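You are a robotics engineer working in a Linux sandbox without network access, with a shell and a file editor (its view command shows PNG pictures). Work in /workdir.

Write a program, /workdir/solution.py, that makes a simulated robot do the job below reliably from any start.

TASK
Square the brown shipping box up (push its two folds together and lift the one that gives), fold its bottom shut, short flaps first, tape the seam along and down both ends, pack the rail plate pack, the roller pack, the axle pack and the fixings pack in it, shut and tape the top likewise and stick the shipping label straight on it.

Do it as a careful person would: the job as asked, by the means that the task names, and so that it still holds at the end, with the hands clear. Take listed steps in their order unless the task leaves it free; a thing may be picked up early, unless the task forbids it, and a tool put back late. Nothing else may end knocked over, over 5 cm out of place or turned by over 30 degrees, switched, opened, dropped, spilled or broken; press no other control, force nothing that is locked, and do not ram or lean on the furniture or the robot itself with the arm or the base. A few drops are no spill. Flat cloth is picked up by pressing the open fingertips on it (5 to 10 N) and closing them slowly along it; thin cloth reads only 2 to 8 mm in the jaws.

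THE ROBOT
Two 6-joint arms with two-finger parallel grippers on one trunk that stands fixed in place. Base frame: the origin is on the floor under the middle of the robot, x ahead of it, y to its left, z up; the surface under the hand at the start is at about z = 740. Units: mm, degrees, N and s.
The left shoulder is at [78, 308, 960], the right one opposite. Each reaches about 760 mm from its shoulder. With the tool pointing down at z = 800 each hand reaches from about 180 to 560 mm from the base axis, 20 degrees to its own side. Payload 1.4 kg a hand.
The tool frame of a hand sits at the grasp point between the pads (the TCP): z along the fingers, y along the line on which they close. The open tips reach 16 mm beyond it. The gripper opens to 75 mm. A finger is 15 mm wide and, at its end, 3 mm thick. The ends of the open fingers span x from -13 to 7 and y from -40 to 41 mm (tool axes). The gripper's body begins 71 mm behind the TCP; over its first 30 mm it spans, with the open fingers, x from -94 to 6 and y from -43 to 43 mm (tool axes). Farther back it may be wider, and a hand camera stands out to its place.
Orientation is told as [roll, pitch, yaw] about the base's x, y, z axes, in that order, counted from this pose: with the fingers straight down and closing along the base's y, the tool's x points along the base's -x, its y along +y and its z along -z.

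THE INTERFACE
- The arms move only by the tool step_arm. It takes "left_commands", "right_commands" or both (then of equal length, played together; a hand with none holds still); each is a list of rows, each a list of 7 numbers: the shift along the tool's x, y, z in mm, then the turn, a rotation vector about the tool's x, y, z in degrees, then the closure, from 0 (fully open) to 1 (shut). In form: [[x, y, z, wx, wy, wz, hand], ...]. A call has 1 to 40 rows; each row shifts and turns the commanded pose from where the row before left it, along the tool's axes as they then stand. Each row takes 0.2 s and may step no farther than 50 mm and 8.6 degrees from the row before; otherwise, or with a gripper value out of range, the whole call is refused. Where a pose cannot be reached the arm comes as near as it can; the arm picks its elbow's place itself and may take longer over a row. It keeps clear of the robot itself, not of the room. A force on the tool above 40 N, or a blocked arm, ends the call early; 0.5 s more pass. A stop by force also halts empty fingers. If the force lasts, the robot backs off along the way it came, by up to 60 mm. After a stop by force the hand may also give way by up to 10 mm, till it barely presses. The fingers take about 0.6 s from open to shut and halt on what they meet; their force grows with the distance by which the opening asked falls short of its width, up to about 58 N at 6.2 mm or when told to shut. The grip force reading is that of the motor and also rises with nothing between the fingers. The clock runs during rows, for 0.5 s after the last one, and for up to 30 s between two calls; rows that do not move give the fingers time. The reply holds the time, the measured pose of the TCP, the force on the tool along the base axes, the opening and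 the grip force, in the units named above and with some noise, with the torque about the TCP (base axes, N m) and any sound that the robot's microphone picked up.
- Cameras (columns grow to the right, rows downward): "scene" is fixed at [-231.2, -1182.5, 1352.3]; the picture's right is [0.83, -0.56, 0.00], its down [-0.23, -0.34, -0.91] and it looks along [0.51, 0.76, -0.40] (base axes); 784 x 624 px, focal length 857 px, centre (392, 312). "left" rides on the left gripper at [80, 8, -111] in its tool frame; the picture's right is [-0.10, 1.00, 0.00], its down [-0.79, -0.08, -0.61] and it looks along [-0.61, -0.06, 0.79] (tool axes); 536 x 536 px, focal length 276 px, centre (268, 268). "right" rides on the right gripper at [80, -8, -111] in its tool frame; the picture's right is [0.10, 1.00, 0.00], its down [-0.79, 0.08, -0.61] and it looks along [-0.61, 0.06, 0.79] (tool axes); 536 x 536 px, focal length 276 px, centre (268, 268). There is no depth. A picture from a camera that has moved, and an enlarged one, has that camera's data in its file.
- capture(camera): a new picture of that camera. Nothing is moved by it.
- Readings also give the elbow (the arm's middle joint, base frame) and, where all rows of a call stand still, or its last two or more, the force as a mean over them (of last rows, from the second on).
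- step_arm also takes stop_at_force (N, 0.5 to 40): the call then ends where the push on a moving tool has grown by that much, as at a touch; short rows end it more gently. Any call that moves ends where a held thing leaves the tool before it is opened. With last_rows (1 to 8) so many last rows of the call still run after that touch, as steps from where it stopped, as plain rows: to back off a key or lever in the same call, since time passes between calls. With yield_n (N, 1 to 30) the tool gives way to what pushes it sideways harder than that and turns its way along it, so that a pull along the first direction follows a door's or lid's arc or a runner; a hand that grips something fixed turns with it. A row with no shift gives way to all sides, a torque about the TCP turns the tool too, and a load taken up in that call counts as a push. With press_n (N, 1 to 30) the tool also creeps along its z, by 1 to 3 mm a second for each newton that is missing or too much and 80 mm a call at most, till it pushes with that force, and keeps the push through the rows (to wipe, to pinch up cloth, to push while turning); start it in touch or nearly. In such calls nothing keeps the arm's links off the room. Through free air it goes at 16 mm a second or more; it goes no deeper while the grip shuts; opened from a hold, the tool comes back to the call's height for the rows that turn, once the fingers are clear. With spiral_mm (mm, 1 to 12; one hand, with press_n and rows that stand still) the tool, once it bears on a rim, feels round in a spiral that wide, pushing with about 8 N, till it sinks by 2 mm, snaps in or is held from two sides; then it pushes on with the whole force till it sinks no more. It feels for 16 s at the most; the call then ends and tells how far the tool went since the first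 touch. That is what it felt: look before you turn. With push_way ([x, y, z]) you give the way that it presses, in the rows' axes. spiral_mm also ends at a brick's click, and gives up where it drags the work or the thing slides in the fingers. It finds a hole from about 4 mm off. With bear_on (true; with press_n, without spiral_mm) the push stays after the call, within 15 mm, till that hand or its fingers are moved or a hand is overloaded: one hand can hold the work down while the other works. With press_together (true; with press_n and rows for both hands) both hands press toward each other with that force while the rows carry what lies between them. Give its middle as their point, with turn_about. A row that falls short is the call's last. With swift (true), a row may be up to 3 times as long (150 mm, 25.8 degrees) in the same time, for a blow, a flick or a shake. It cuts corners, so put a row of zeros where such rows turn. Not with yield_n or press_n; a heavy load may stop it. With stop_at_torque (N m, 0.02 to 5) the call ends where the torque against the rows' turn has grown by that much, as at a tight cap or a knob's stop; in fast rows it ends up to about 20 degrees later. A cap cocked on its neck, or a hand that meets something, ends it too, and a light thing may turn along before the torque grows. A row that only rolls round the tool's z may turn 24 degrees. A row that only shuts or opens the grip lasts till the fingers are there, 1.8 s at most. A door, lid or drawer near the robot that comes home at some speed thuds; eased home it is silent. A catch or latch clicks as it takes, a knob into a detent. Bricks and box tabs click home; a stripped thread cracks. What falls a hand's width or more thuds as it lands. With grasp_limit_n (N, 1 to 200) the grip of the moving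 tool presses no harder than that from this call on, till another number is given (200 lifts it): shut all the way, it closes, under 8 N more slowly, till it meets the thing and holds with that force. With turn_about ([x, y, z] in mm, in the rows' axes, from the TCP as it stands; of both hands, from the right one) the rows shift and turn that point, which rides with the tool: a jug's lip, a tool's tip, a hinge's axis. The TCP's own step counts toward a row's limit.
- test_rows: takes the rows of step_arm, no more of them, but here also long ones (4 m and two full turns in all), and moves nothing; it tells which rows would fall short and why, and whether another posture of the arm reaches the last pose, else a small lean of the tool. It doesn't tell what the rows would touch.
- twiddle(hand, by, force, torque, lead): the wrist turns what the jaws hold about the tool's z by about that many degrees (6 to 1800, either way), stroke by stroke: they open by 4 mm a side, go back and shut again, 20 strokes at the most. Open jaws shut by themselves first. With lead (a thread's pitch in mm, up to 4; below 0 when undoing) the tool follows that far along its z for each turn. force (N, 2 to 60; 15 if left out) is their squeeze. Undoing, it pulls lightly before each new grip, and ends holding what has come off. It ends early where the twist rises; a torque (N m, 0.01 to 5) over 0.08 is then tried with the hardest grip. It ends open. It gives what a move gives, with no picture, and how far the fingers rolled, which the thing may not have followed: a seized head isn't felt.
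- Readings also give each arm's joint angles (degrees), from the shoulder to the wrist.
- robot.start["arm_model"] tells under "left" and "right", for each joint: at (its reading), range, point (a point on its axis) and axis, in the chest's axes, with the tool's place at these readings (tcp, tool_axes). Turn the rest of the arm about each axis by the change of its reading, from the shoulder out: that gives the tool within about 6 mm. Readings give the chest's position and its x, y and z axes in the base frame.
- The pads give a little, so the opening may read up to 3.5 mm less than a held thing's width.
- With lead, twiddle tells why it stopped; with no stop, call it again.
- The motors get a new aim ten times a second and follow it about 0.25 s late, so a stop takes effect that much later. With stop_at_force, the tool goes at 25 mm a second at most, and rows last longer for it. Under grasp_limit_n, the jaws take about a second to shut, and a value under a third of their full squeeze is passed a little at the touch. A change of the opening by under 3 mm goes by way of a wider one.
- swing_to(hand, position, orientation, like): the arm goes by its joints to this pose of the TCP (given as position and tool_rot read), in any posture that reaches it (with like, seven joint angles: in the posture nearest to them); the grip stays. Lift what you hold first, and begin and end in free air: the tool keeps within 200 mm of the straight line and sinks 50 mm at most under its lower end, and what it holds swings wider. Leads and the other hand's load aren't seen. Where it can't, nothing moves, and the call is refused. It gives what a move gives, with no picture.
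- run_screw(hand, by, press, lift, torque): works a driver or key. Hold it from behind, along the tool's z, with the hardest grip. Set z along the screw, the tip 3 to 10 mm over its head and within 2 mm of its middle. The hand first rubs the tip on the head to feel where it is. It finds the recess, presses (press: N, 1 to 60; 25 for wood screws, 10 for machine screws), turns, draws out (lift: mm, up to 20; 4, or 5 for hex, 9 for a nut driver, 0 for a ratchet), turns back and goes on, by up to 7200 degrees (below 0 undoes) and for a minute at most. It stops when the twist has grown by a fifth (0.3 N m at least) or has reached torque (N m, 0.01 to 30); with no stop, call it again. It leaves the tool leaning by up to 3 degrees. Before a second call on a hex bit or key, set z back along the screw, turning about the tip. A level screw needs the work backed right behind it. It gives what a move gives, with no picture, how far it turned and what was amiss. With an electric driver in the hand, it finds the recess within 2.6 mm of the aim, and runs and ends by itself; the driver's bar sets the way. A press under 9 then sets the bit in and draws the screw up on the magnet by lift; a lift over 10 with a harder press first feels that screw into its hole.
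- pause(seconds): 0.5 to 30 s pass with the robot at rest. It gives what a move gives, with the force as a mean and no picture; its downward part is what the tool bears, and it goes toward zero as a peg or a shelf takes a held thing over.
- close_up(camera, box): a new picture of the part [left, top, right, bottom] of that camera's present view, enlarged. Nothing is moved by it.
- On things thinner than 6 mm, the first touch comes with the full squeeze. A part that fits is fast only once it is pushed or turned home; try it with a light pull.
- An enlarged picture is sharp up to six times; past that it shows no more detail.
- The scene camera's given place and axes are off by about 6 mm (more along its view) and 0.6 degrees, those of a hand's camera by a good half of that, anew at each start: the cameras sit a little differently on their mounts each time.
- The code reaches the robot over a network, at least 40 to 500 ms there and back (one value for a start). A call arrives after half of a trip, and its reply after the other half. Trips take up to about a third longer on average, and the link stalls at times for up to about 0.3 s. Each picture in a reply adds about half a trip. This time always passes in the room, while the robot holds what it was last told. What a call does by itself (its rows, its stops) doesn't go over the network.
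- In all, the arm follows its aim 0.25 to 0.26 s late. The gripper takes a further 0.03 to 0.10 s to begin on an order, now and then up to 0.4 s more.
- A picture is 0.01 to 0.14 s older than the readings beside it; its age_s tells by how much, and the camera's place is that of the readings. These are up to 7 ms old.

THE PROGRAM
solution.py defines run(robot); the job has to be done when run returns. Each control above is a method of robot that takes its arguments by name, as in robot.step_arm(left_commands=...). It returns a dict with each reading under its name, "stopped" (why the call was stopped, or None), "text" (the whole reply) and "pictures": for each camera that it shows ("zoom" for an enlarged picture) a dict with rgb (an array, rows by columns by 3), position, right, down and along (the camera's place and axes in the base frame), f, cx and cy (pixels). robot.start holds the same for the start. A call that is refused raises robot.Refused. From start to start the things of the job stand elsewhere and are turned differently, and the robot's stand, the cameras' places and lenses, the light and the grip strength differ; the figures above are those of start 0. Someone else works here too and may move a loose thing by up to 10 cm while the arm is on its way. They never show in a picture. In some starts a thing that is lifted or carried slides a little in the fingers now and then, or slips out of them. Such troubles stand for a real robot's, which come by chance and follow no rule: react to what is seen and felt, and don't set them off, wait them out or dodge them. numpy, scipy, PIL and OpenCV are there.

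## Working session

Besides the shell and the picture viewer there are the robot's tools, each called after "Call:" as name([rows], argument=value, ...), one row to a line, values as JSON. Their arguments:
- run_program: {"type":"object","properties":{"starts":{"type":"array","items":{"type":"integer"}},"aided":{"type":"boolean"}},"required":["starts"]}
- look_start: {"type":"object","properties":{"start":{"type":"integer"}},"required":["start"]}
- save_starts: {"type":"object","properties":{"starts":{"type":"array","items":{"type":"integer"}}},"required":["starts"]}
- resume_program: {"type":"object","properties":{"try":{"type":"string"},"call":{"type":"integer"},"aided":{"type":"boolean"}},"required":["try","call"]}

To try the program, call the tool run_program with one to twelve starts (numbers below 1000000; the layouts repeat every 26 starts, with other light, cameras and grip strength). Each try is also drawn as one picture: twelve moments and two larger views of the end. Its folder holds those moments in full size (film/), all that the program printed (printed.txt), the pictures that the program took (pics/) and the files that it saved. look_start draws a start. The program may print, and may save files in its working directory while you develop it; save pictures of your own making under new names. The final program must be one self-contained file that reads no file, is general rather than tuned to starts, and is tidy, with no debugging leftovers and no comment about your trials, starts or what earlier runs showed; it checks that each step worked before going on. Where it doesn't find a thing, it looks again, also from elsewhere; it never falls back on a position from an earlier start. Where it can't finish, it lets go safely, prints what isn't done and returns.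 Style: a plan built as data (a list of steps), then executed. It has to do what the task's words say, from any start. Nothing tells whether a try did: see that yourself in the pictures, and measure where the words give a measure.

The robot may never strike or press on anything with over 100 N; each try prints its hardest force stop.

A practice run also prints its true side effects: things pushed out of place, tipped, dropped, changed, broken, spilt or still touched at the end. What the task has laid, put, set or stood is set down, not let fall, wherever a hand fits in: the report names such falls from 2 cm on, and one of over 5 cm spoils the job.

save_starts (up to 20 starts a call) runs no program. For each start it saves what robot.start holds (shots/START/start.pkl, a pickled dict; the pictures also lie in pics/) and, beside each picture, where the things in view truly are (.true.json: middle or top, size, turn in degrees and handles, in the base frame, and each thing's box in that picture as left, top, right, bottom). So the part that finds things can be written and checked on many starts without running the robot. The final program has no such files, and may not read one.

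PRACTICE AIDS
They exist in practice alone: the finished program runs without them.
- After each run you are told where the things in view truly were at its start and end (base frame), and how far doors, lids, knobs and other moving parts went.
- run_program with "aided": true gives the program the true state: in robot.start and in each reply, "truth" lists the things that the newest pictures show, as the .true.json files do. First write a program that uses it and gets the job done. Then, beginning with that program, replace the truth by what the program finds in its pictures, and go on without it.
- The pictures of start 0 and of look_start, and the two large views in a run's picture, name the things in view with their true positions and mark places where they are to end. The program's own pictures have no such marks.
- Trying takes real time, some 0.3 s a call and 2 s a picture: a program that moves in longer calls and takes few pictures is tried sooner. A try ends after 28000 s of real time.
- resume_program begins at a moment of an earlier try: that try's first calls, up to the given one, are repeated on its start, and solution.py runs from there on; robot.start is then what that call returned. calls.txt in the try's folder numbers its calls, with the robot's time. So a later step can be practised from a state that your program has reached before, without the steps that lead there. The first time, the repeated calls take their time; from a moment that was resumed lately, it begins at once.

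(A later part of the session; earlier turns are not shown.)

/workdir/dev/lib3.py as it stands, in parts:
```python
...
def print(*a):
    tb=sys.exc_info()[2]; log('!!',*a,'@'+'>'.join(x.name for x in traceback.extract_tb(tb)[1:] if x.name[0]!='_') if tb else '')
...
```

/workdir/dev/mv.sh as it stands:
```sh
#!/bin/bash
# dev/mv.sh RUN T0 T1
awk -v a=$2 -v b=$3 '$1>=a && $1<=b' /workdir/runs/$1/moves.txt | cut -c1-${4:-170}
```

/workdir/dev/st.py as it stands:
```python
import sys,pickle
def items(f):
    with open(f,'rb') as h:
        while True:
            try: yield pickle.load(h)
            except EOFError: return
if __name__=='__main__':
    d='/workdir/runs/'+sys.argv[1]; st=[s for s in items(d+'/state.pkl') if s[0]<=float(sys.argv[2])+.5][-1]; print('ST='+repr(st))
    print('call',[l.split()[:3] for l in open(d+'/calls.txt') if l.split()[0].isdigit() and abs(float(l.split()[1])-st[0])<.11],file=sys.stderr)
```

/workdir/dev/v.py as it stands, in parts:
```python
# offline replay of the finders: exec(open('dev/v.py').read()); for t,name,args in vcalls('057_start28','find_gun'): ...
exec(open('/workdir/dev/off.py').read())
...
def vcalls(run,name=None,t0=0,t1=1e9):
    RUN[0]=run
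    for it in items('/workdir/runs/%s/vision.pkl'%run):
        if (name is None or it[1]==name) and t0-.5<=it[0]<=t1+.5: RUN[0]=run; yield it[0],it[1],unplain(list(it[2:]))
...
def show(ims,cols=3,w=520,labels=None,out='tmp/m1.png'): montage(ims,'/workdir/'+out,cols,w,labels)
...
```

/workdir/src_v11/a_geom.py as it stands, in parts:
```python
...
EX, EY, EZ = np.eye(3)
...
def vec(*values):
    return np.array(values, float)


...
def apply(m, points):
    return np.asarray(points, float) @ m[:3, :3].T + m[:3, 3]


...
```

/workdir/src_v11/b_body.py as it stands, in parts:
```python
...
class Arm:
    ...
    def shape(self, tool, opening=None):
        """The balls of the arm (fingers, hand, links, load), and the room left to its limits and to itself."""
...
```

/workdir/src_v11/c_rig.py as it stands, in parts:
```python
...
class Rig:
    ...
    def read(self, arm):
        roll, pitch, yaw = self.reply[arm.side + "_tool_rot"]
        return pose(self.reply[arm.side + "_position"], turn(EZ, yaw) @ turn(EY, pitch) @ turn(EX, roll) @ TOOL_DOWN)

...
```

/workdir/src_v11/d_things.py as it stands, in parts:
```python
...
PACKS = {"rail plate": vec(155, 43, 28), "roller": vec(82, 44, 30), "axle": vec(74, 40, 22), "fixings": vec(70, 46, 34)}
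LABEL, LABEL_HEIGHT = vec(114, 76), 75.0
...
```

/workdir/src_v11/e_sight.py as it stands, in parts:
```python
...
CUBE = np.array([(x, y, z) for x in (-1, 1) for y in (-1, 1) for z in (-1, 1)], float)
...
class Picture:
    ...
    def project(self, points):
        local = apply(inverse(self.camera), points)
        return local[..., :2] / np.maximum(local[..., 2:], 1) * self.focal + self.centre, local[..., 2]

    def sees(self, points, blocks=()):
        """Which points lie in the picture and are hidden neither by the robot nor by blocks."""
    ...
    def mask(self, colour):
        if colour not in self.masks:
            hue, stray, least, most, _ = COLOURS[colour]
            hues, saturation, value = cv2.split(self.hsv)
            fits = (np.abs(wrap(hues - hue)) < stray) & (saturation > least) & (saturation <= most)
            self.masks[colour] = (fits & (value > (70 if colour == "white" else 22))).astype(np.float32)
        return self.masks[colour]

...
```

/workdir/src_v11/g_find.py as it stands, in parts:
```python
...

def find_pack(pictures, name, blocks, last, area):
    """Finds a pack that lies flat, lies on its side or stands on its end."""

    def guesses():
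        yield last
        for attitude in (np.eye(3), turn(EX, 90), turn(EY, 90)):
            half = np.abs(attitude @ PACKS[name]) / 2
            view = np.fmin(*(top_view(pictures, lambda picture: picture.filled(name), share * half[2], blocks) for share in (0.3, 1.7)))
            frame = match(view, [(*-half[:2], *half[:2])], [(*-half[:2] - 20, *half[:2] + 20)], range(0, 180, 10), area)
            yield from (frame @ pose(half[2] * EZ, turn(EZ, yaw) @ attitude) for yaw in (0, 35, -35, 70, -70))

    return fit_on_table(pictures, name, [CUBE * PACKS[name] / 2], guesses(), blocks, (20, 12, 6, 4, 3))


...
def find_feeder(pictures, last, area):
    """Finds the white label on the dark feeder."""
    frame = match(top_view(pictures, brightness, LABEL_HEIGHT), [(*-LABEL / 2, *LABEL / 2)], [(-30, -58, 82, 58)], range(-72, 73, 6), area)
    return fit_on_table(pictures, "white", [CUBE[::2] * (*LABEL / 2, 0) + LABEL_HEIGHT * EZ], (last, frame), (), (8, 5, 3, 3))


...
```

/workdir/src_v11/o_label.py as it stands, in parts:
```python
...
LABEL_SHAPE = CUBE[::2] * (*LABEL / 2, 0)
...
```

```bash
cd /workdir && cat src/j_packs.py
```

```text
# ---------------------------------------------------------------- the packs
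# They wait on the left, clear of the work, and go into the middle of the box in two stacks, which leaves the short flaps room to bend.
# The long pack lies toward one end, so that the flap at the other can be bent past it.

# Each has its place along and across the box, the pack under it, and how far along it may lie from that place.
STACKS = {"rail plate": (25, 27, None, 6), "roller": (0, -27, None, 8), "axle": (0, -27, "roller", 3), "fixings": (0, 27, "rail plate", 2)}
WAITING_LINE, HOVER = 150.0, 52.0
DEPTHS = (1, 0.8, 0.6, 0.3, 0.15)


def pack_grip(name, flip, tilt, shift=0.0, lean=0.0):
    """The tool's pose, in a pack's frame, when it holds the pack across its width."""
    tips = (shift, 0, 8 + 26 * abs(sin(lean)) - PACKS[name][2] / 2)
    return pose(rot=turn(EZ, 180 * flip)) @ tip_at(tips, turn(EX, lean) @ turn(EY, -tilt) @ TOOL_DOWN)


def pack_load(name, grip):
    length, _, height = PACKS[name]
    return Load(name, grip, 1.2, balls=[(x * (length - height) / 2, y, 0, height / 2) for x in (-1, -0.5, 0, 0.5, 1) for y in (-8, 8)])


def squared(grip):
    """What becomes of a leaning grip when the jaws have turned the pack square to them."""
    return pose(grip[:3, 3], tool_axes(grip[:3, 2] * (1, 0, 1), EY * grip[1, 1]))


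def above(tool, up=HOVER):
    """A pose from which the fingers come down to another without straying along the line on which they close."""
    return shifted(tool, up * (EZ - tool[2, 1] * tool[:3, 1]))


def pick_cases(scene, name, tool):
    return [(each, scene.blocks(name)) for each in (tool, above(tool))]


def any_grip(job, name):
    """An arm and a grip with which a pack can be taken where it lies, and the room that they have."""
    frame, found = job.scene.packs[name], []
    for arm in job.rig.arms:
        for flip in (0, 1):
            numbers, room = best_posture(arm, lambda *numbers: pick_cases(job.scene, name, frame @ pack_grip(name, flip, *numbers)),
                                         [(-15, 8, 48), (-8, 0, 8), (-12, 0, 12)], PACKS[name][1] + 20, tries=40)
            found.append((arm, pack_grip(name, flip, *numbers), room))
    return max(found, key=lambda way: way[2] + 25 * (way[0] is job.rig.left))


def take_pack(job, name, arm, grip):
    rig, scene = job.rig, job.scene
    last, width = scene.packs[name], PACKS[name][1]
    rig.travel(arm, above(last @ grip), scene.blocks(), width + 24)
    if strayed(last, see_pack(job, name, roam=False), 15, 12):
        raise Trouble("the %s pack is no longer where it was" % name)
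    tool = scene.packs[name] @ grip
    arm.opening = max(width + vec(24, 18, 12), key=lambda opening: min(5, clearances(arm.shape(tool, opening)[0][:12], scene.blocks(name, "table")).min()))
    rig.move({arm: above(tool, 32)}, rest=1)
    rig.move({arm: rig.settle(arm, above(tool, 32)) @ tool}, rest=1)
    if abs(rig.grip(arm, 45) + 2 - width) > 6:
        raise Trouble("the fingers have missed the %s pack" % name)
    along, _, up = (inverse(scene.packs[name]) @ rig.at(arm))[:3, 3]
    arm.load = pack_load(name, squared(pose((along, grip[1, 3], up), grip[:3, :3])))
    rig.move({arm: above(tool)}, rest=1)


def check_pack_in_hand(job, arm):
    name = arm.load.name
    grip = find_in_hand(job.eyes.shoot(arm), name, [CUBE * PACKS[name] / 2], arm.load.grip)
    if grip is None:
        raise Trouble("the %s pack has slipped" % name)
    if strayed(grip, arm.load.grip, 14, 8):
        raise Trouble("the %s pack has turned in the fingers" % name)
    arm.load = pack_load(name, grip)


def release_pack(job, arm, place):
    """Sets the pack down at a place just under it."""
    rig, width = job.rig, PACKS[arm.load.name][1]
    tool = place @ arm.load.grip
    rig.move({arm: shifted(tool, 10 * EZ)}, rest=1)
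    tool = rig.settle(arm, shifted(tool, 10 * EZ)) @ tool
    rig.move({arm: shifted(tool, -2 * EZ)}, speed=60, rest=1)
    arm.load = Load()
    rig.move({arm: tool})
    rig.jaws(arm, width + 11)


def lay_flat(job, name):
    """Tips a pack over if it has come to rest on its side or its end."""
    rig, scene, last = job.rig, job.scene, job.scene.packs[name]
    high, wide = abs(last[2, :3] @ PACKS[name]), PACKS[name][2]
    if abs(last[2, 2]) > 0.5:
        return

    def tipping(angle, back, flip, way, tilt, lean):
        edge = flat_pose(*last[:2, 3], TABLE + angle / 20, heading(last[:3, 2]) + 90 + 180 * flip) @ pose(way * wide / 2 * EY, turn(EX, -way * angle))
        return edge @ tip_at((0, -way * wide / 2, high - 18), turn(EX, way * lean) @ turn(EY, -tilt) @ TOOL_DOWN) @ pose(-back * EZ)

    def plan(arm, *manner):
        posture, room = best_posture(arm, lambda *posture: [(tipping(*stage, *manner, *posture), scene.blocks(name)) for stage in itertools.product((48, 0), (0, HOVER))],
                                     [(-15, 8, 45), (0, 0, 8)], wide + 20, tries=40)
        return room, arm, (*manner, *posture)

    room, arm, manner = max((plan(*each) for each in itertools.product(rig.arms, (0, 1), (1, -1))), key=lambda found: found[0])
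    if room < -4:
        raise Trouble("no hand can tip the %s pack over" % name)
    make_way(job, arm)
    rig.travel(arm, tipping(0, HOVER, *manner), scene.blocks(), wide + 24)
    if strayed(last, see_pack(job, name, roam=False), 8, 8):
        raise Trouble("the %s pack is no longer where it was" % name)
    rig.move({arm: tipping(0, 0, *manner)}, rest=1)
    rig.grip(arm, 20)
    rig.move({arm: [tipping(angle, 0, *manner) for angle in (16, 32, 48)]}, rest=1)
    rig.jaws(arm, wide + 20)
    rig.move({arm: tipping(48, HOVER, *manner)}, speed=40, rest=1)
    if abs(see_pack(job, name)[2, 2]) < 0.5:
        raise Trouble("the %s pack still does not lie flat" % name)


def waiting_place(job, name, arm, grip):
    """The free place farthest from the work where an arm can put a pack, and the left one can take it again."""
    scene, left = job.scene, job.rig.left

    def needs(frame, half):
        fingers = [(x, side * (half[1] + 12), 0, 9) for x in (-14, 0, 14) for side in (-1, 1)]
        return moved_balls(frame, np.vstack([speckle((np.eye(4), half * (1, 1, 0))) + (0, 0, 0, 7), fingers]))

    half, blocks, places = PACKS[name] / 2, scene.blocks(name, "table"), []
    others = np.vstack([(0, 0, 0, 0)] + [needs(frame, PACKS[other] / 2) for other, frame in scene.packs.items() if other != name])
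    for x, y, skew in itertools.product(range(240, 600, 14), range(0, int(scene.left_edge) - 25, 14), (0, -20, 20, -45, 45)):
        out = vec(x, y) - ARM_BASE["left"][:2]
        place = flat_pose(x, y, TABLE + half[2], heading(out) + skew)
        outline = apply(place, CUBE * half)
        if norm(out) > 265 and outline[:, 0].min() > scene.front_edge + 12 and outline[:, 1].max() < scene.left_edge - 14:
            places.append((min(outline[:, 1].min(), WAITING_LINE + 15) + 0.08 * min(y, 390) - 0.08 * abs(norm(out) - 330) - 0.2 * abs(skew), place))
    for _, place in sorted(places, key=lambda pair: -pair[0]):
        if min(clearances(others, [(place, half)]).min(), clearances(needs(place, half), blocks).min()) > 2:
            for turned in (place, place @ pose(rot=turn(EZ, 180))):
                if min(posture_room(each, pick_cases(scene, name, tool), 70) for each, tool in ((arm, turned @ grip), (left, place @ pack_grip(name, 0, 14)))) > 6:
                    return turned
    raise Trouble("there is no free place for the %s pack" % name)


def set_pack_aside(job, name):
    rig, scene = job.rig, job.scene
    lay_flat(job, name)
    arm, grip, room = any_grip(job, name)
    if room < -4:
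        raise Trouble("no hand can take the %s pack" % name)
    place = waiting_place(job, name, arm, squared(grip))
    make_way(job, arm)
    take_pack(job, name, arm, grip)
    rig.travel(arm, above(place @ arm.load.grip), scene.blocks(name))
    scene.packs[name] = place
    check_pack_in_hand(job, arm)
    release_pack(job, arm, place)
    rig.move({arm: above(rig.aim[arm])}, rest=1)
    see_pack(job, name)


def clear_work_place(job):
    """Moves the packs that lie where the box and the hands will have to go, and the others too if they take up too much room."""
    scene, moves = job.scene, dict.fromkeys(PACKS, 0)

    def in_the_way(name):
        return apply(scene.packs[name], CUBE * PACKS[name] / 2)[:, 1].min() < WAITING_LINE - 12

    while any(in_the_way(name) for name in PACKS):
        names = ([name for name in PACKS if in_the_way(name) and moves[name] < 2] or [name for name in PACKS if not moves[name] and any_grip(job, name)[2] > 4]
                 or [name for name in PACKS if in_the_way(name) and moves[name] < 3])
        if not names:
            return
        name = next((name for name in sorted(names, key=moves.get) if any_grip(job, name)[2] > 4), names[0])
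        set_pack_aside(job, name)
        moves[name] += 1


def place_in_box(box, name):
    along, across, under, _ = STACKS[name]
    return box.frame @ pose((along, across, 2 * CARD + PACKS[name][2] / 2 + (PACKS[under][2] if under else 0)))


def plan_lowering(job, name):
    """The grip with which the left hand can reach a pack's place in the box, and the pack's poses on its way there from above (1)."""
    scene, blocks = job.scene, job.scene.blocks(name, "box") + job.scene.box.blocks(left=0, right=0)

    def lowering(share, lean, lean_x, lean_y):
        place, high = place_in_box(scene.box, name), ramp(share, (0.3, 1), (0, 1))
        rise = TABLE + scene.box.top + FLAP + 28 + PACKS[name][2] / 2 - place[2, 3]
        return place @ pose((0, STACKS[name][1] * ramp(share, (0.2, 0.6), (0, -0.6)), share * rise), from_rotvec((lean + high * (lean_y - lean), high * lean_x, 0)))

    def cases(tilt, shift, *leans):
        return [(lowering(share, *leans) @ pack_grip(name, 0, tilt, shift), blocks) for share in (0, 1, 0.3, 0.65)]

    tilt, shift, *leans = choose(job.rig.left, cases, [(0, 10, 18), (-10, 2, 16), (-10, 0, 10), (-25, 0, 10), (-10, 0, 25)], PACKS[name][1] + 12)
    return pack_grip(name, 0, tilt, shift), lambda share: lowering(share, *leans)


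def leave_in_box(job, lowering):
    rig, left = job.rig, job.rig.left
    name, grip = left.load.name, left.load.grip
    release_pack(job, left, lowering(0))
    job.scene.packs.pop(name, None)
    rig.move({left: [lowering(share) @ grip for share in DEPTHS[::-1]]}, speed=150, rest=1)


def put_in_box(job, name):
    rig, scene, left = job.rig, job.scene, job.rig.left
    if name not in scene.packs:
        return
    lay_flat(job, name)
    grip, lowering = plan_lowering(job, name)

    def room(frame):
        return posture_room(left, pick_cases(scene, name, frame @ grip), PACKS[name][1] + 20)

    def best_way_round():
        return max((scene.packs[name] @ pose(rot=turn(EZ, angle)) for angle in (0, 180)), key=room)

    if room(best_way_round()) < 2:
        set_pack_aside(job, name)
    scene.packs[name] = best_way_round()
    swept = np.vstack([left.shape(lowering(share) @ grip)[0] for share in (0, 1)])
    rig.travel(rig.right, lookout(rig.right, int(between(swept, rig.right.shape(lookout(rig.right, 1))[0]) > 45)), scene.blocks())
    take_pack(job, name, left, grip)
    rig.travel(left, lowering(1) @ left.load.grip, scene.blocks(name))
    check_pack_in_hand(job, left)
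    expect_box(job)
    rig.move({left: [lowering(share) @ left.load.grip for share in DEPTHS]})
    leave_in_box(job, lowering)


def look_into_box(job):
    """A picture from over the box's near side, which shows both its ends alike."""
    box, left, blocks = job.scene.box, job.rig.left, job.scene.blocks()

    def viewing(back, up, *lean):
        return box.frame @ tip_at((0, -back, box.top + FLAP + up), pointing(*lean, 0), MOUNTS["left"][:3, 3])

    manner = choose(left, lambda *manner: [(viewing(*manner), blocks)], [(85, 110, 135), (165, 180, 220), (-4, 0, 14), (-8, 0, 12)], tries=40)
    job.rig.travel(left, viewing(*manner), blocks, 0)
    return job.eyes.shoot(left)


def shift_in_box(job, name, by):
    """Shifts a pack that lies near its place along the box."""
    rig, left = job.rig, job.rig.left
    grip, lowering = plan_lowering(job, name)
    rig.travel(left, lowering(1) @ grip, job.scene.blocks(), PACKS[name][1] + 11)
    rig.move({left: [lowering(share) @ grip for share in (*DEPTHS, 0)]}, rest=1)
    rig.grip(left, 45)
    left.load = pack_load(name, shifted(grip, ((inverse(lowering(0)) @ rig.at(left))[0, 3] + by - grip[0, 3]) * EX))
    leave_in_box(job, lowering)


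def centre_in_box(job, name):
    """Looks for a pack in the box, and shifts it if it is in the way of a short flap."""
    scene = job.scene
    for _ in range(3):
        picture = look_into_box(job)
        place = place_in_box(see_box(job, [picture], roam=False), name)
        found = fit_on_table([picture], name, [CUBE * PACKS[name] / 2], [place], scene.blocks("table"), (20, 12, 6, 4, 3), least=0.3)
        if found is None or strayed(place, found, 25, 10):
            floor = apply(scene.box.frame, [(u, v, 25) for u in range(-116, 117, 4) for v in range(-80, 81, 4)])
            if sample(picture.mask(name) * (picture.rgb @ COLOURS[name][4] > 35), picture.project(floor)[0]).sum() < 15:
                raise Trouble("the %s pack is not in the box" % name)
            return
        off = (inverse(place) @ found)[0, 3]
        if abs(off) < STACKS[name][3]:
            return
        shift_in_box(job, name, -off)
```

```bash
cd /workdir && grep -v "box \|==" runs/072_start125/log.txt | grep "axle\|fixi\|!!" | awk '$1<340 || ($1>1180 && $1<1400)' | cut -c1-120
```

```text
79   pack 15 axle 545,133,126  q0.33/2.6
79   pack 15 fixi 423,82,36  q0.40/1.3
114   pack 2 axle 544,128,-55  q1.00/1.7
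128   in_hand  axle -1,0,0 0,1,0
137   pack 2 axle 367,418,21  q1.00/1.7
146   pack 2 fixi 425,82,36  q1.00/1.6
159   in_hand  fixi -2,0,0 0,-1,0
169   pack 2 fixi 379,349,9  q1.00/1.6
198 !! Trouble: the fold has not risen as it should @square_box>raise_to
207   pack 3 NONE q0.00/15.0 ['axle']
207   pack 3 NONE q0.04/15.0 ['axle']
226   pack 3 NONE q0.04/15.0 ['axle']
235   pack 6 NONE q0.04/15.0 ['axle']
251   pack 9 NONE q0.07/14.2 ['axle']
270   pack 12 NONE q0.06/14.2 ['axle']
286   pack 15 axle 364,419,20  q0.30/2.6
286   pack 3 fixi 377,352,6  q0.04/13.2
331 !! Trouble: the fold has not risen as it should @square_box>raise_to
1189   pack 9 axle 355,400,-68  q0.05/13.1
1189   pack 3 NONE q0.00/15.0 ['fixings']
1189   pack 3 fixi 376,354,9  q0.37/10.3
1254   pack 2 axle 363,421,21  q1.00/1.7
1254 !! Trouble: the axle pack is no longer where it was @put_in_box>take_pack
1264   pack 3 NONE q0.00/15.0 ['axle']
1264   pack 3 NONE q0.00/15.0 ['axle']
1278   pack 3 NONE q0.00/15.0 ['axle']
1287   pack 6 NONE q0.00/15.0 ['axle']
1303   pack 9 axle 356,399,115  q0.08/14.2
1303   pack 3 NONE q0.12/14.1 ['fixings']
1303   pack 3 fixi 376,354,9  q0.26/10.7
1323   pack 2 axle 363,421,21  q1.00/1.7
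1323 !! Trouble: the axle pack is no longer where it was @put_in_box>take_pack
1334   pack 3 NONE q0.00/15.0 ['axle']
1334   pack 3 NONE q0.00/15.0 ['axle']
1347   pack 3 NONE q0.00/15.0 ['axle']
1356   pack 6 NONE q0.00/15.0 ['axle']
1371   pack 9 axle 354,399,110  q0.02/15.0
1371   pack 3 NONE q0.00/15.0 ['fixings']
1371   pack 3 fixi 376,354,9  q0.24/10.1
1391   pack 2 axle 363,421,21  q1.00/1.7
1391 !! Trouble: the axle pack is no longer where it was @put_in_box>take_pack
```

```bash
cd /workdir && cat src/e_sight.py && cat > tmp/a.py <<'EOF'
exec(open('dev/v.py').read())
for t,n,a in vcalls('072_start125','find_pack',1303,1303):
    if a[1]=='axle': P=a[0]; A=a
ims=[];L=[]
last=A[3]; print(last.round(2))
r=find_pack(*A); print(r.round(2))
for k,p in enumerate(P):
    uv,d=p.project(last[None,:3,3])[:2]
    u,v=uv[0]; print(k,p.file[-14:],uv.round(),d.round(),p.sees(last[None,:3,3]+12*EZ,A[2]))
    if d[0]>0 and -30<u<p.rgb.shape[1]+30 and -30<v<p.rgb.shape[0]+30:
        im=np.clip(p.rgb,0,255).astype(np.uint8)[...,::-1].copy()
        m=(p.mask('axle')*255).astype(np.uint8)[...,None].repeat(3,2)
        for fr,c in ((last,(0,0,255)),(r,(255,0,255))):
            for q in p.project(apply(fr,CUBE*PACKS['axle']/2))[0]: cv2.circle(im,tuple(int(x) for x in q),1,c,-1)
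        for i in (im,m):
            i=cv2.copyMakeBorder(i,200,200,200,200,0); U=int(u)+200;V=int(v)+200
            ims.append(i[V-80:V+80,U-80:U+80]); L.append(str(k))
show(ims,4,360,L)
EOF
python3 tmp/a.py
```

```text
# ---------------------------------------------------------------- pictures

# A colour: its hue and how far that may stray, its least and most saturation, and the mix of red, green and blue that brings it out.
COLOURS = {"card": (34, 9, 0.25, 0.68, (1, 0, -1)), "rail plate": (222, 14, 0.33, 1, (-1, 0, 1)), "roller": (22, 6, 0.45, 1, (1, 0, -1)),
           "axle": (134, 22, 0.24, 1, (-1.4, 2, -0.6)), "fixings": (47, 7, 0.45, 1, (0.5, 0.5, -1)), "gun": (2, 11, 0.4, 1, (1, -1, 0)),
           "tape": (31, 9, 0.52, 1, (1, 0, -1)), "white": (0, 999, -1, 0.22, (0, 0, 0.6))}
CUBE = np.array([(x, y, z) for x in (-1, 1) for y in (-1, 1) for z in (-1, 1)], float)
MAP_STEP = 4.0
MAP_X, MAP_Y = np.meshgrid(np.arange(120, 984, MAP_STEP), np.arange(-840, 600, MAP_STEP))


def corners(blocks):
    return [apply(frame, CUBE * half) for frame, half in blocks]


def camera_axes(right, down, along):
    u, _, v = np.linalg.svd(np.column_stack([right, down, along]))
    return u @ v


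class Picture:
    """A picture with true colours, the arm that took it, its camera's given and true pose, and the balls of the arms as they stood."""

    def __init__(self, data, cast, arm, balls):
        self.raw, self.arm, self.balls = data["rgb"], arm, balls
        self.given = self.camera = pose(data["position"], camera_axes(data["right"], data["down"], data["along"]))
        self.focal, self.centre, self.size = data["f"], vec(data["cx"], data["cy"]) - 0.5, vec(*self.raw.shape[1::-1])
        self.balance(cast)

    def balance(self, cast):
        self.rgb, self.masks = self.raw / np.float32(cast), {}
        self.hsv = cv2.cvtColor(cv2.GaussianBlur(self.rgb, (0, 0), 0.8), cv2.COLOR_RGB2HSV)

    def project(self, points):
        local = apply(inverse(self.camera), points)
        return local[..., :2] / np.maximum(local[..., 2:], 1) * self.focal + self.centre, local[..., 2]

    def sees(self, points, blocks=()):
        """Which points lie in the picture and are hidden neither by the robot nor by blocks."""
        pixels, depth = self.project(points)
        seen = (depth > 20) & np.all((pixels > 3) & (pixels < self.size - 4), axis=1)
        eye = self.camera[:3, 3]
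        rays, balls = points - eye, self.balls[np.linalg.norm(self.balls[:, :3] - eye, axis=1) > 65]
        centres, lengths = balls[:, :3] - eye, np.sum(rays ** 2, axis=1)[:, None]
        dots = rays @ centres.T
        shares = np.clip(dots / lengths, 0, 1)
        seen &= np.all(np.sum(centres ** 2, axis=1) - 2 * shares * dots + shares ** 2 * lengths > (balls[:, 3] + 7) ** 2, axis=1)
        for frame, half in [*blocks, *STAND_BLOCKS]:
            start, way = apply(inverse(frame), eye), rays @ frame[:3, :3] + 1e-9
            near, far = np.sort([(-half - start) / way, (half - start) / way], axis=0)
            seen &= np.maximum(near.max(axis=1), 0) > np.minimum(far.min(axis=1), 1)
        return seen

    def colours(self, points, blocks=()):
        """The colours at those of some points that it shows."""
        return sample(self.rgb, self.project(points)[0])[self.sees(points, blocks)]

    def mask(self, colour):
        if colour not in self.masks:
            hue, stray, least, most, _ = COLOURS[colour]
            hues, saturation, value = cv2.split(self.hsv)
            fits = (np.abs(wrap(hues - hue)) < stray) & (saturation > least) & (saturation <= most)
            self.masks[colour] = (fits & (value > (70 if colour == "white" else 22))).astype(np.float32)
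        return self.masks[colour]

    def filled(self, colour):
        """The patches of a colour with whatever they enclose."""
        mask = self.mask(colour).astype(np.uint8)
        for patch in cv2.findContours(mask, cv2.RETR_EXTERNAL, cv2.CHAIN_APPROX_SIMPLE)[0]:
            cv2.fillConvexPoly(mask, cv2.convexHull(patch), 1)
        return mask.astype(np.float32)


def sample(image, pixels):
    grid = np.clip(pixels, -9, 9999).astype(np.float32).reshape(len(pixels), -1, 2)
    return cv2.remap(image, grid, None, cv2.INTER_LINEAR, borderMode=cv2.BORDER_REPLICATE).reshape(pixels.shape[:-1] + image.shape[2:])


def top_view(pictures, layer, height, blocks=()):
    """The mean of what the pictures show on a level above the table, as a map; not a number where none shows anything."""
    points = np.dstack([MAP_X, MAP_Y, np.full(MAP_X.shape, TABLE + height)])
    sparse, total, count = points[1::3, 1::3], 0.0, 0.0
    for picture in pictures:
        seen = np.kron(picture.sees(sparse.reshape(-1, 3), blocks).reshape(sparse.shape[:2]), np.ones((3, 3)))
        rays = points - picture.camera[:3, 3]
        weight = seen * np.maximum(-rays[..., 2], 0) ** 2 / np.sum(rays ** 2, axis=2)
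        total, count = total + weight * sample(layer(picture), picture.project(points)[0]), count + weight
    return total / np.where(count > 0.01, count, np.nan)


def match(view, inside, outside, yaws, allowed=True):
    """The frame on the table where a map is highest within each of some rectangles and lowest in others round them."""
    half = int(np.max(np.abs(outside)) * 1.42 / MAP_STEP) + 1
    x, y = np.meshgrid(*[np.arange(-half, half + 1) * MAP_STEP] * 2)
    layers, best = np.dstack([np.nan_to_num(view), np.isfinite(view)]).astype(np.float32), (-1.0, np.eye(4))

    def mean(area):
        total, seen = cv2.split(cv2.filter2D(layers, -1, np.float32(area / area.sum()), borderType=cv2.BORDER_CONSTANT))
        return total / np.where(seen > 0.4, seen, np.nan), seen

    for yaw in yaws:
        u, v = x * cos(yaw) + y * sin(yaw), y * cos(yaw) - x * sin(yaw)
        within, around = (np.array([(u > a) & (v > b) & (u < c) & (v < d) for a, b, c, d in areas]) for areas in (inside, outside))
        high, seen = np.min([mean(area) for area in within], axis=0)
        contrast = np.nan_to_num(high - mean(around.any(axis=0) & ~within.any(axis=0))[0]) * (1 + seen) * allowed
        at = np.unravel_index(np.argmax(contrast), contrast.shape)
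        if contrast[at] > best[0]:
            best = contrast[at], flat_pose(MAP_X[at], MAP_Y[at], TABLE, yaw)
    return best[1]


class Outline:
    """Points along the outline of some convex solids in a picture, and the edges of a colour found near them."""

    def __init__(self, picture, colour, solids, reach, blocks, lone, play, shift):
        pixels, depth = picture.project(np.vstack(solids))
        self.picture, self.play = picture, play * (1 + depth.mean() / 350)
        cover, marks, first = np.zeros(picture.rgb.shape[:2], np.uint8), [], 0
        for solid in solids if depth.min() > 20 else []:
            ring = first + cv2.convexHull(np.float32(pixels[first:first + len(solid)]), returnPoints=False).ravel()
            cv2.fillConvexPoly(cover, np.int32(np.round(pixels[ring])), 1)
            for a, b in zip(ring, np.roll(ring, -1)):
                count = round(norm(solid[a - first] - solid[b - first]) / 8)
                marks += [(a, b, (k + 0.5) / count) for k in range(count)]
            first += len(solid)
        marks = np.reshape(marks, (-1, 3))
        self.ends, self.shares = marks[:, :2].astype(int), marks[:, 2:]
        self.normals = (pixels[self.ends[:, 1]] - pixels[self.ends[:, 0]])[:, ::-1] * (1, -1)
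        self.normals /= np.linalg.norm(self.normals, axis=1)[:, None] + 1e-9
        points = self.points(solids)
        self.edges, depth = picture.project(points)
        self.scale, self.expected = depth / picture.focal, 0
        if len(marks):
            self.keep(picture.sees(points, blocks) & (sample(cover, self.edges + 2.5 * self.normals) == 0))
            self.expected = len(self.edges)
        if self.expected:
            self.edges += self.play * shift / self.scale[:, None]
            self.seek(colour, reach, lone)

    def points(self, solids):
        ends = np.vstack(solids)[self.ends]
        return ends[:, 0] + self.shares * (ends[:, 1] - ends[:, 0])

    def keep(self, which):
        self.ends, self.shares, self.normals, self.edges, self.scale = (
            values[which] for values in (self.ends, self.shares, self.normals, self.edges, self.scale))

    def seek(self, colour, reach, lone):
        """Moves each point across the outline to where the colour falls off; lone tells that it does not go on beyond."""
        reaches = np.maximum(reach / self.scale, 2.5)[:, None]
        steps = np.arange(-int(min(reaches.max(), 120)) - 4, int(min(reaches.max(), 120)) + 4.1, 0.5)
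        lines, aside = self.edges[:, None] + steps[:, None] * self.normals[:, None], (self.normals[:, ::-1] * (1, -1))[:, None]
        rgb, mask = (np.mean([sample(image, lines + k * aside) for k in (-2, -1, 0, 1, 2)], axis=0)
                     for image in (self.picture.rgb, self.picture.mask(colour)))
        key = rgb @ COLOURS[colour][4]
        fall = sum(np.roll(key, k, axis=1) - np.roll(key, -k, axis=1) for k in (1, 2)) / 2
        merit = fall * np.roll(mask, 5, axis=1) * (1 - 0.75 * lone * np.roll(mask, -6, axis=1)) * np.clip(2 - 2 * (steps / reaches) ** 2, 0, 1)
        best = np.argmax(merit, axis=1)[:, None]
        peak = np.take_along_axis(fall, best, axis=1)
        weights = np.maximum(fall - 0.5 * peak, 0) * (np.abs(steps - steps[best]) < 2.1) + 1e-9
        self.edges = self.edges + self.normals * (weights @ steps / weights.sum(axis=1))[:, None]
        self.keep((peak[:, 0] > 6) & (merit.max(axis=1) > 2.5))

    def misfit(self, solids):
        return np.sum((self.picture.project(self.points(solids))[0] - self.edges) * self.normals, axis=1) * self.scale


def fit(pictures, colour, shape, guess, spread, reaches, blocks=(), lone=True, play=True):
    """Adjusts the numbers that make a shape till its outline lies on the edges of its colour; with play the pictures may shift against each other.

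    Gives the numbers, the share of the outline that is borne out, and how unsure each number is."""
    guess, spread, count = np.array(guess, float), np.array(spread, float), len(guess)
    change = np.zeros(count + 2 * len(pictures))

    def misfits(change):
        solids = shape(guess + change[:count] * spread)
        return np.concatenate([[]] + [outline.misfit(solids) for outline in outlines]) + shifts @ change[count:]

    for reach in reaches:
        outlines = [Outline(picture, colour, shape(guess + change[:count] * spread), reach, blocks, lone, play and len(pictures) > 1, shift)
                    for picture, shift in zip(pictures, change[count:].reshape(-1, 2))]
        grain = np.maximum(np.concatenate([[]] + [outline.scale for outline in outlines]), 1)
        shifts = block_diag(np.zeros((0, 0)), *(outline.normals * outline.play for outline in outlines))
        off, step = misfits(change), np.zeros(len(change))
        slopes = np.column_stack([(misfits(change + 0.01 * axis) - off) * 100 for axis in np.eye(count, len(change))] + [shifts])
        for _ in range(8):
            weights = 1 / (1 + ((off + slopes @ step) / np.maximum(reach / 4, grain)) ** 2) / (4 * grain ** 2 + reach ** 2 / 4)
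            firmness = (slopes.T * weights) @ slopes + np.eye(len(change))
            step = -np.linalg.solve(firmness, (slopes.T * weights) @ off + change)
        change += step
    borne = np.sum(np.abs(misfits(change)) < 1.5 + grain) / max(12, sum(outline.expected for outline in outlines))
    return guess + change[:count] * spread, borne, spread * np.sqrt(np.diag(np.linalg.inv(firmness))[:count])


[[ -0.9   0.3   0.  363.4]
 [ -0.3  -0.9   0.  420.6]
 [  0.    0.    1.  751. ]
 [  0.    0.    0.    1. ]]
[[ -0.4  -0.9   0.  355.9]
 [  0.9  -0.4   0.  399.2]
 [  0.    0.    1.  751. ]
 [  0.    0.    0.    1. ]]
0 /562_scene.png [[120. 242.]] [1250.] [ True]
1 s/563_left.png [[ 425. -105.]] [259.] [False]
2 /564_right.png [[10265. -4664.]] [22.] [False]
3 /567_scene.png [[120. 242.]] [1250.] [ True]
4 s/568_left.png [[ 819. -697.]] [125.] [False]
5 /569_right.png [[650. 115.]] [456.] [False]
6 /572_scene.png [[120. 242.]] [1250.] [ True]
7 s/573_left.png [[237. 373.]] [457.] [False]
8 /574_right.png [[  9. 405.]] [541.] [False]
```

View /workdir/tmp/m1.png

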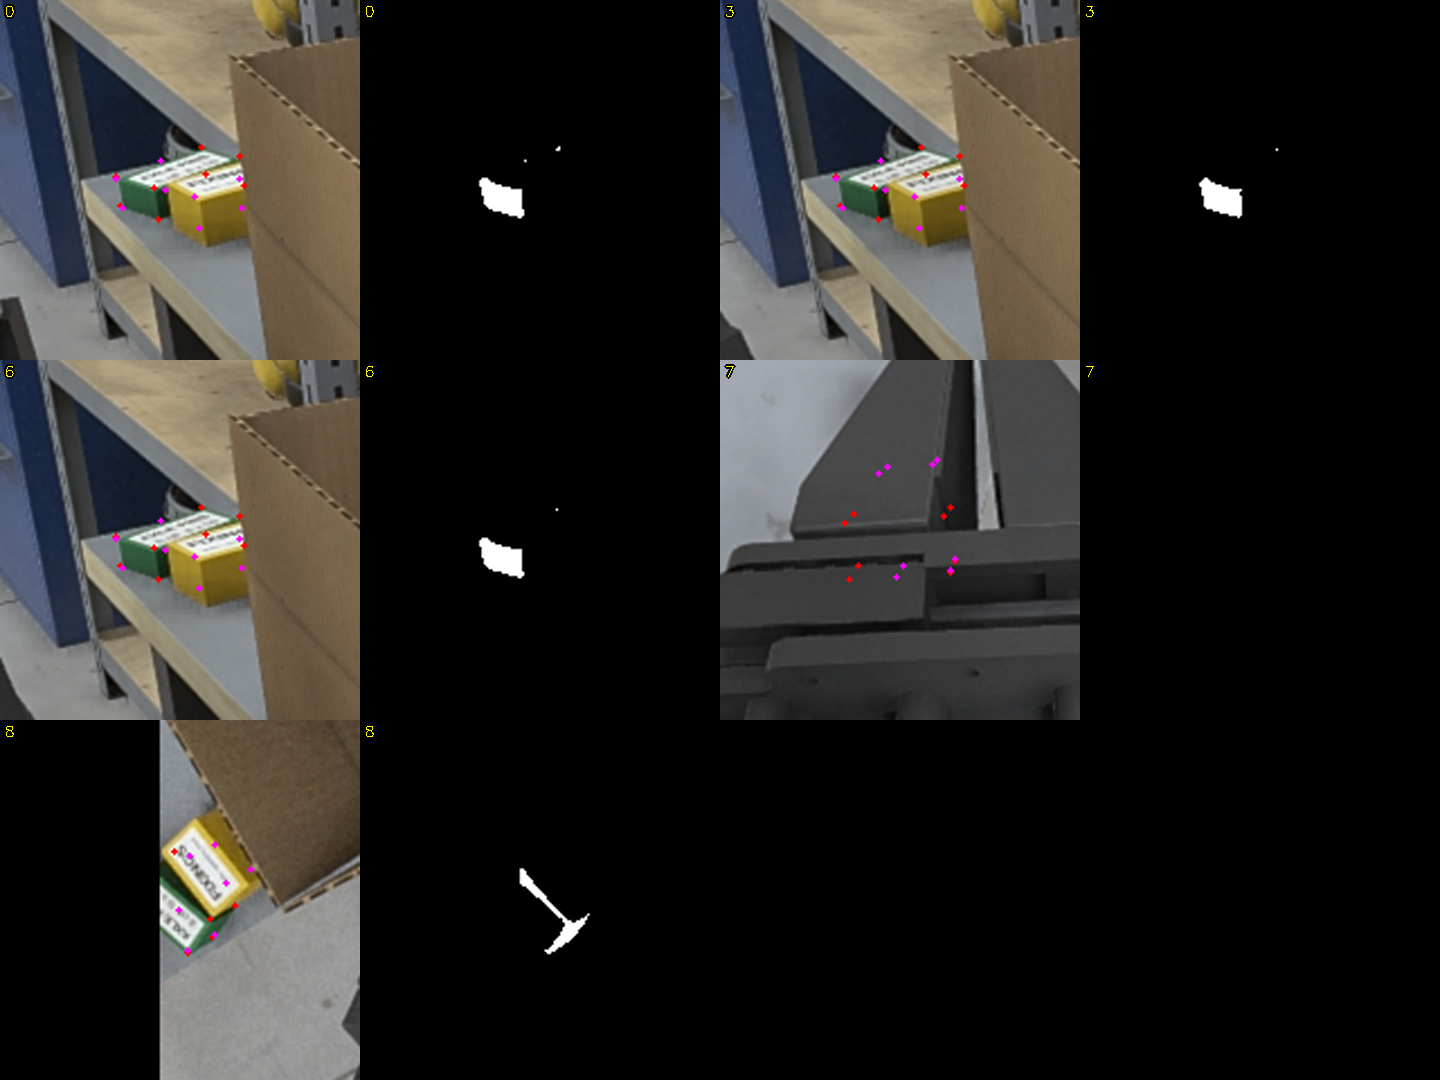

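```bash
cd /workdir && dev/mv.sh 072_start120 1138 1200 150 | grep -v "pack\|gun"; echo; dev/mv.sh 072_start124 1090 1185 150 | grep -v "pack\|gun"; grep -h " grip L" runs/072*/moves.txt | awk '$1>950' | tail -40 | awk '{print $1,$4,$5}' | tr '\n' ';'
```

```text
1143 travel R 180,-213,344 F-1,0,-1 
1146 travel L -25,266,87 F0,0,0 
1146   feeder 3 663,-27,-34  q1.00/1.8
1149 settle L -21,267,73 F-2,0,0 
1150 peel_labe L 13,281,73 F0,0,2 
1152 grip L 17,281,85 F3,0,-1 
1152 !! Trouble: stopped in row 1 (left hand): the force on the tool passed its limit at 40 N (the readings are from after the stop); the commanded po
1152 == let_go (1632)
1152 == ease_off 0 (1632)
1153 ease_off L 16,281,84 F2,0,0 R 179,-213,345 F0,0,0 
1154 jaws L 16,281,84 F0,-1,0 
1158 travel L -362,213,339 F0,0,0 
1161 travel R 180,-212,347 F0,-1,-1 
1161 == look_again (1642)
1161   box 3 T3 396,-156,-54 s-2 90,90,90,90  q0.88/1.5 
1161 == stick_label (1648)
1167 travel R 182,-212,347 F1,0,0 
1171 travel L -29,265,87 F-1,-1,1 
1171   feeder 2 663,-30,-34  q1.00/2.3
1174 settle L -18,263,76 F-2,-2,2 
1175 peel_labe L 16,274,74 F-1,0,1 
1177 grip L 18,274,82 F0,-2,1 
1182 peel_labe L 33,279,163 F0,0,0 
1185 travel L -16,-43,223 F1,-1,0 
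1187 travel R 96,-46,190 F0,0,1 
1187   box 3 T3 395,-157,-53 s-2 90,90,90,90  q0.70/1.3 
1194 stick_lab L -43,-51,122 F0,0,1 
1197 dab R 44,-47,105 F0,0,5 
1198 jaws L -45,-51,120 F2,1,1 

1090 jaws R 353,-164,21 F0,0,1 
1098 travel L -131,-17,193 F1,1,0 
1101 travel R 160,-97,161 F1,0,0 
1101   box 3 T3 395,-162,-54 s-2 90,90,90,90  q0.96/1.2 
1101   taped 2 True
1101 == stick_label (1641)
1107 travel R 178,-212,344 F0,0,-1 
1110 travel L 38,223,85 F-1,-1,1 
1110   feeder 3 685,-61,0  q0.00/15.0
1112 settle L 46,231,78 F0,0,0 
1114 peel_labe L 68,261,79 F-1,0,1 
1116 grip L 71,260,85 F0,0,0 
1120 peel_labe L 78,277,167 F0,-1,-1 
1123 travel L -15,-44,225 F1,-1,0 
1125 travel R 94,-49,188 F0,0,0 
1125   box 3 T3 391,-160,-54 s-2 90,90,90,90  q0.92/1.4 
1125 !! Trouble: the label is not in the fingers @stick_label>label_in_fingers
1125 == let_go (1669)
1125 == ease_off 0 (1669)
1127 ease_off L -11,-41,226 F-1,0,0 R 96,-51,185 F1,0,0 
1128 jaws L -11,-41,226 F-1,0,0 
1133 travel L -352,220,346 F0,-1,-2 
1135 travel R 179,-209,343 F0,-1,-1 
1135 == look_again (1676)
1135   box 3 T3 396,-159,-54 s-2 90,90,90,90  q0.92/1.7 
1135 == stick_label (1681)
1140 travel R 180,-211,343 F0,-1,1 
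1144 travel L 42,221,88 F-1,0,2 
1144   feeder 3 696,-74,3  q1.00/2.2
1144 !! Trouble: the label is no longer where it was @stick_label>peel_label
1144 == let_go (1692)
1144 == ease_off 0 (1692)
1146 ease_off L 44,220,89 F0,0,0 R 178,-213,341 F-1,0,0 
1150 travel L -360,211,347 F1,0,0 
1151 travel R 179,-212,345 F-1,0,-1 
1151 == look_again (1697)
1151   box 3 T3 397,-159,-54 s-2 90,90,90,90  q0.92/1.7 
1151 == stick_label (1702)
1156 travel R 178,-213,345 F-1,0,-1 
1160 travel L 62,219,89 F0,0,0 
1160   feeder 3 697,-73,2  q1.00/3.2
1162 settle L 62,230,76 F-1,0,0 
1164 peel_labe L 82,259,75 F-1,0,1 
1166 grip L 83,260,82 F-3,-1,2 
1170 peel_labe L 92,276,162 F1,0,-1 
1173 travel L -14,-45,224 F1,-1,0 
1175 travel R 95,-49,188 F0,0,1 
1175   box 3 T3 398,-159,-55 s-2 90,90,90,90  q0.78/1.2 
1180 stick_lab L -41,-49,126 F0,-1,0 
1184 dab R 44,-49,105 F-1,-1,6 
1185 jaws L -41,-48,123 F1,0,0 
1002 -105,378,83 F-1,-2,1;989 -445,-17,6 F0,-1,1;1030 -376,3,7 F0,0,0;1074 -292,-153,6 F0,0,2;1101 -444,-18,7 F0,0,1;1143 -260,-48,8 F0,1,2;1171 -444,-19,8 F0,-1,1;1206 17,27,46 F-2,-1,1;1128 -117,271,85 F-2,-2,1;1130 -96,310,84 F-2,-1,2;1152 17,281,85 F3,0,-1;1177 18,274,82 F0,-2,1;1048 9,308,84 F-1,0,1;1047 -136,213,83 F-2,-2,2;1116 71,260,85 F0,0,0;1166 83,260,82 F-3,-1,2;1082 -236,60,5 F-1,0,0;1128 -258,309,15 F0,2,1;1219 -429,45,7 F-1,1,1;1252 -124,165,86 F-1,-2,2;1068 -111,195,82 F-2,0,1;
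```

```bash
cd /workdir && cat > tmp/a.py <<'EOF'
exec(open('dev/v.py').read())
ims=[];L=[]
for run,t0,t1 in (('072_start120',1138,1200),('072_start124',1090,1185),('072_start106',950,1060)):
  for t,n,a in vcalls(run,'find_feeder',t0,t1):
    r=find_feeder(*a)
    for p in a[0]:
        im=np.clip(p.rgb,0,255).astype(np.uint8)[...,::-1].copy()
        if r is not None:
          for q in p.project(apply(r,LABEL_SHAPE+LABEL_HEIGHT*EZ))[0]: cv2.circle(im,tuple(int(x) for x in q),4,(0,0,255),-1)
        ims.append(im);L.append('%s %d'%(run[-3:],t))
show(ims,4,340,L)
EOF
python3 tmp/a.py
```

```text
(no output)
```

View /workdir/tmp/m1.png

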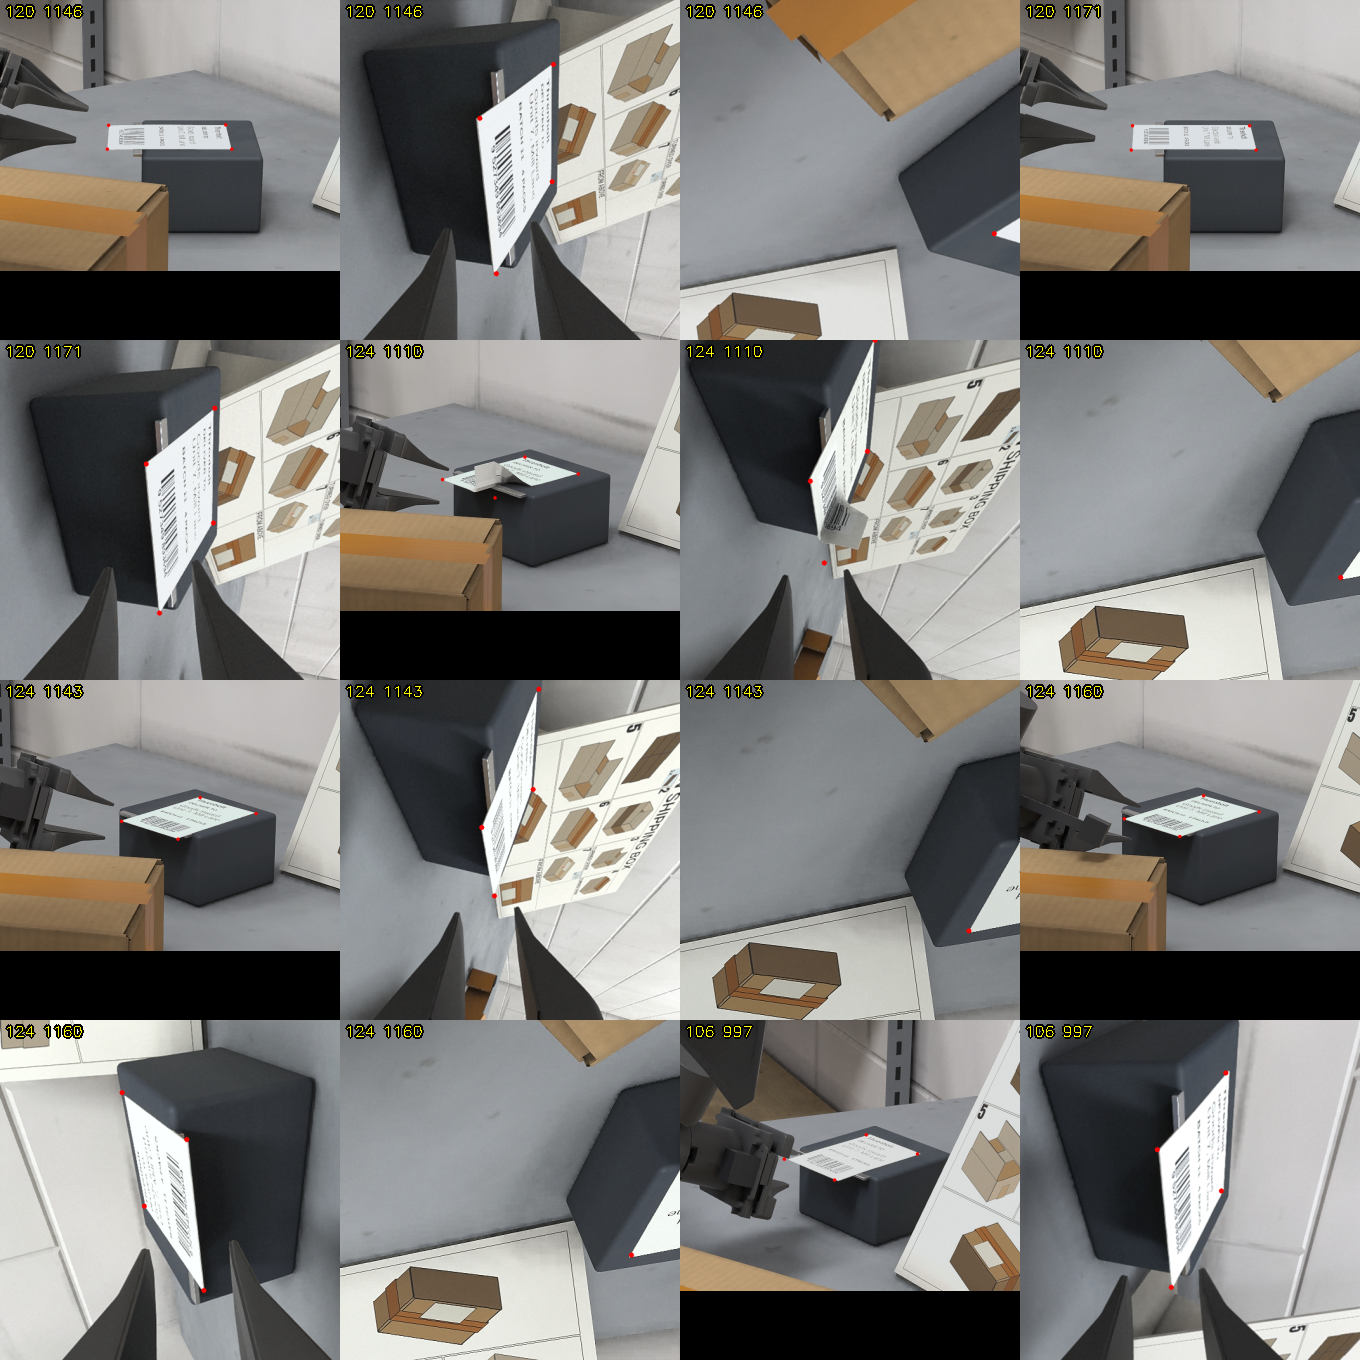

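```bash
cd /workdir && cat > tmp/a.py <<'EOF'
exec(open('dev/v.py').read())
run='072_start124'
fs=sorted((f for f in glob.glob('/workdir/runs/%s/pics/*.png'%run) if '/000_' not in f),key=lambda f:int(os.path.basename(f).split('_')[0]))
ts=[float(l.split()[1]) for l in open('/workdir/runs/%s/calls.txt'%run) if 'capture' in l or 'close_up' in l]
ims=[];L=[];last=-99
for f,t in zip(fs,ts):
    if 'scene' not in f and 'zoom' not in f: continue
    d=json.load(open(f[:-3]+'json')); P=vec(660,-70,815)-d['position']; z=P@d['along']; u=P@d['right']/z*d['f']+d['cx']; v=P@d['down']/z*d['f']+d['cy']; r=int(130/z*d['f'])
    if z<600 or t-last<25: continue
    im=cv2.imread(f)
    if 0<u<im.shape[1] and 0<v<im.shape[0]:
        im=cv2.copyMakeBorder(im,r,r,r,r,0); ims.append(im[int(v):int(v)+2*r,int(u):int(u)+2*r]); L.append('%d'%t); last=t
ims.append(cv2.imread(fs[-1]));L.append('end');ims.append(cv2.imread(fs[-2]));L.append('end')
show(ims,6,240,L)
EOF
python3 tmp/a.py
```

```text
(no output)
```

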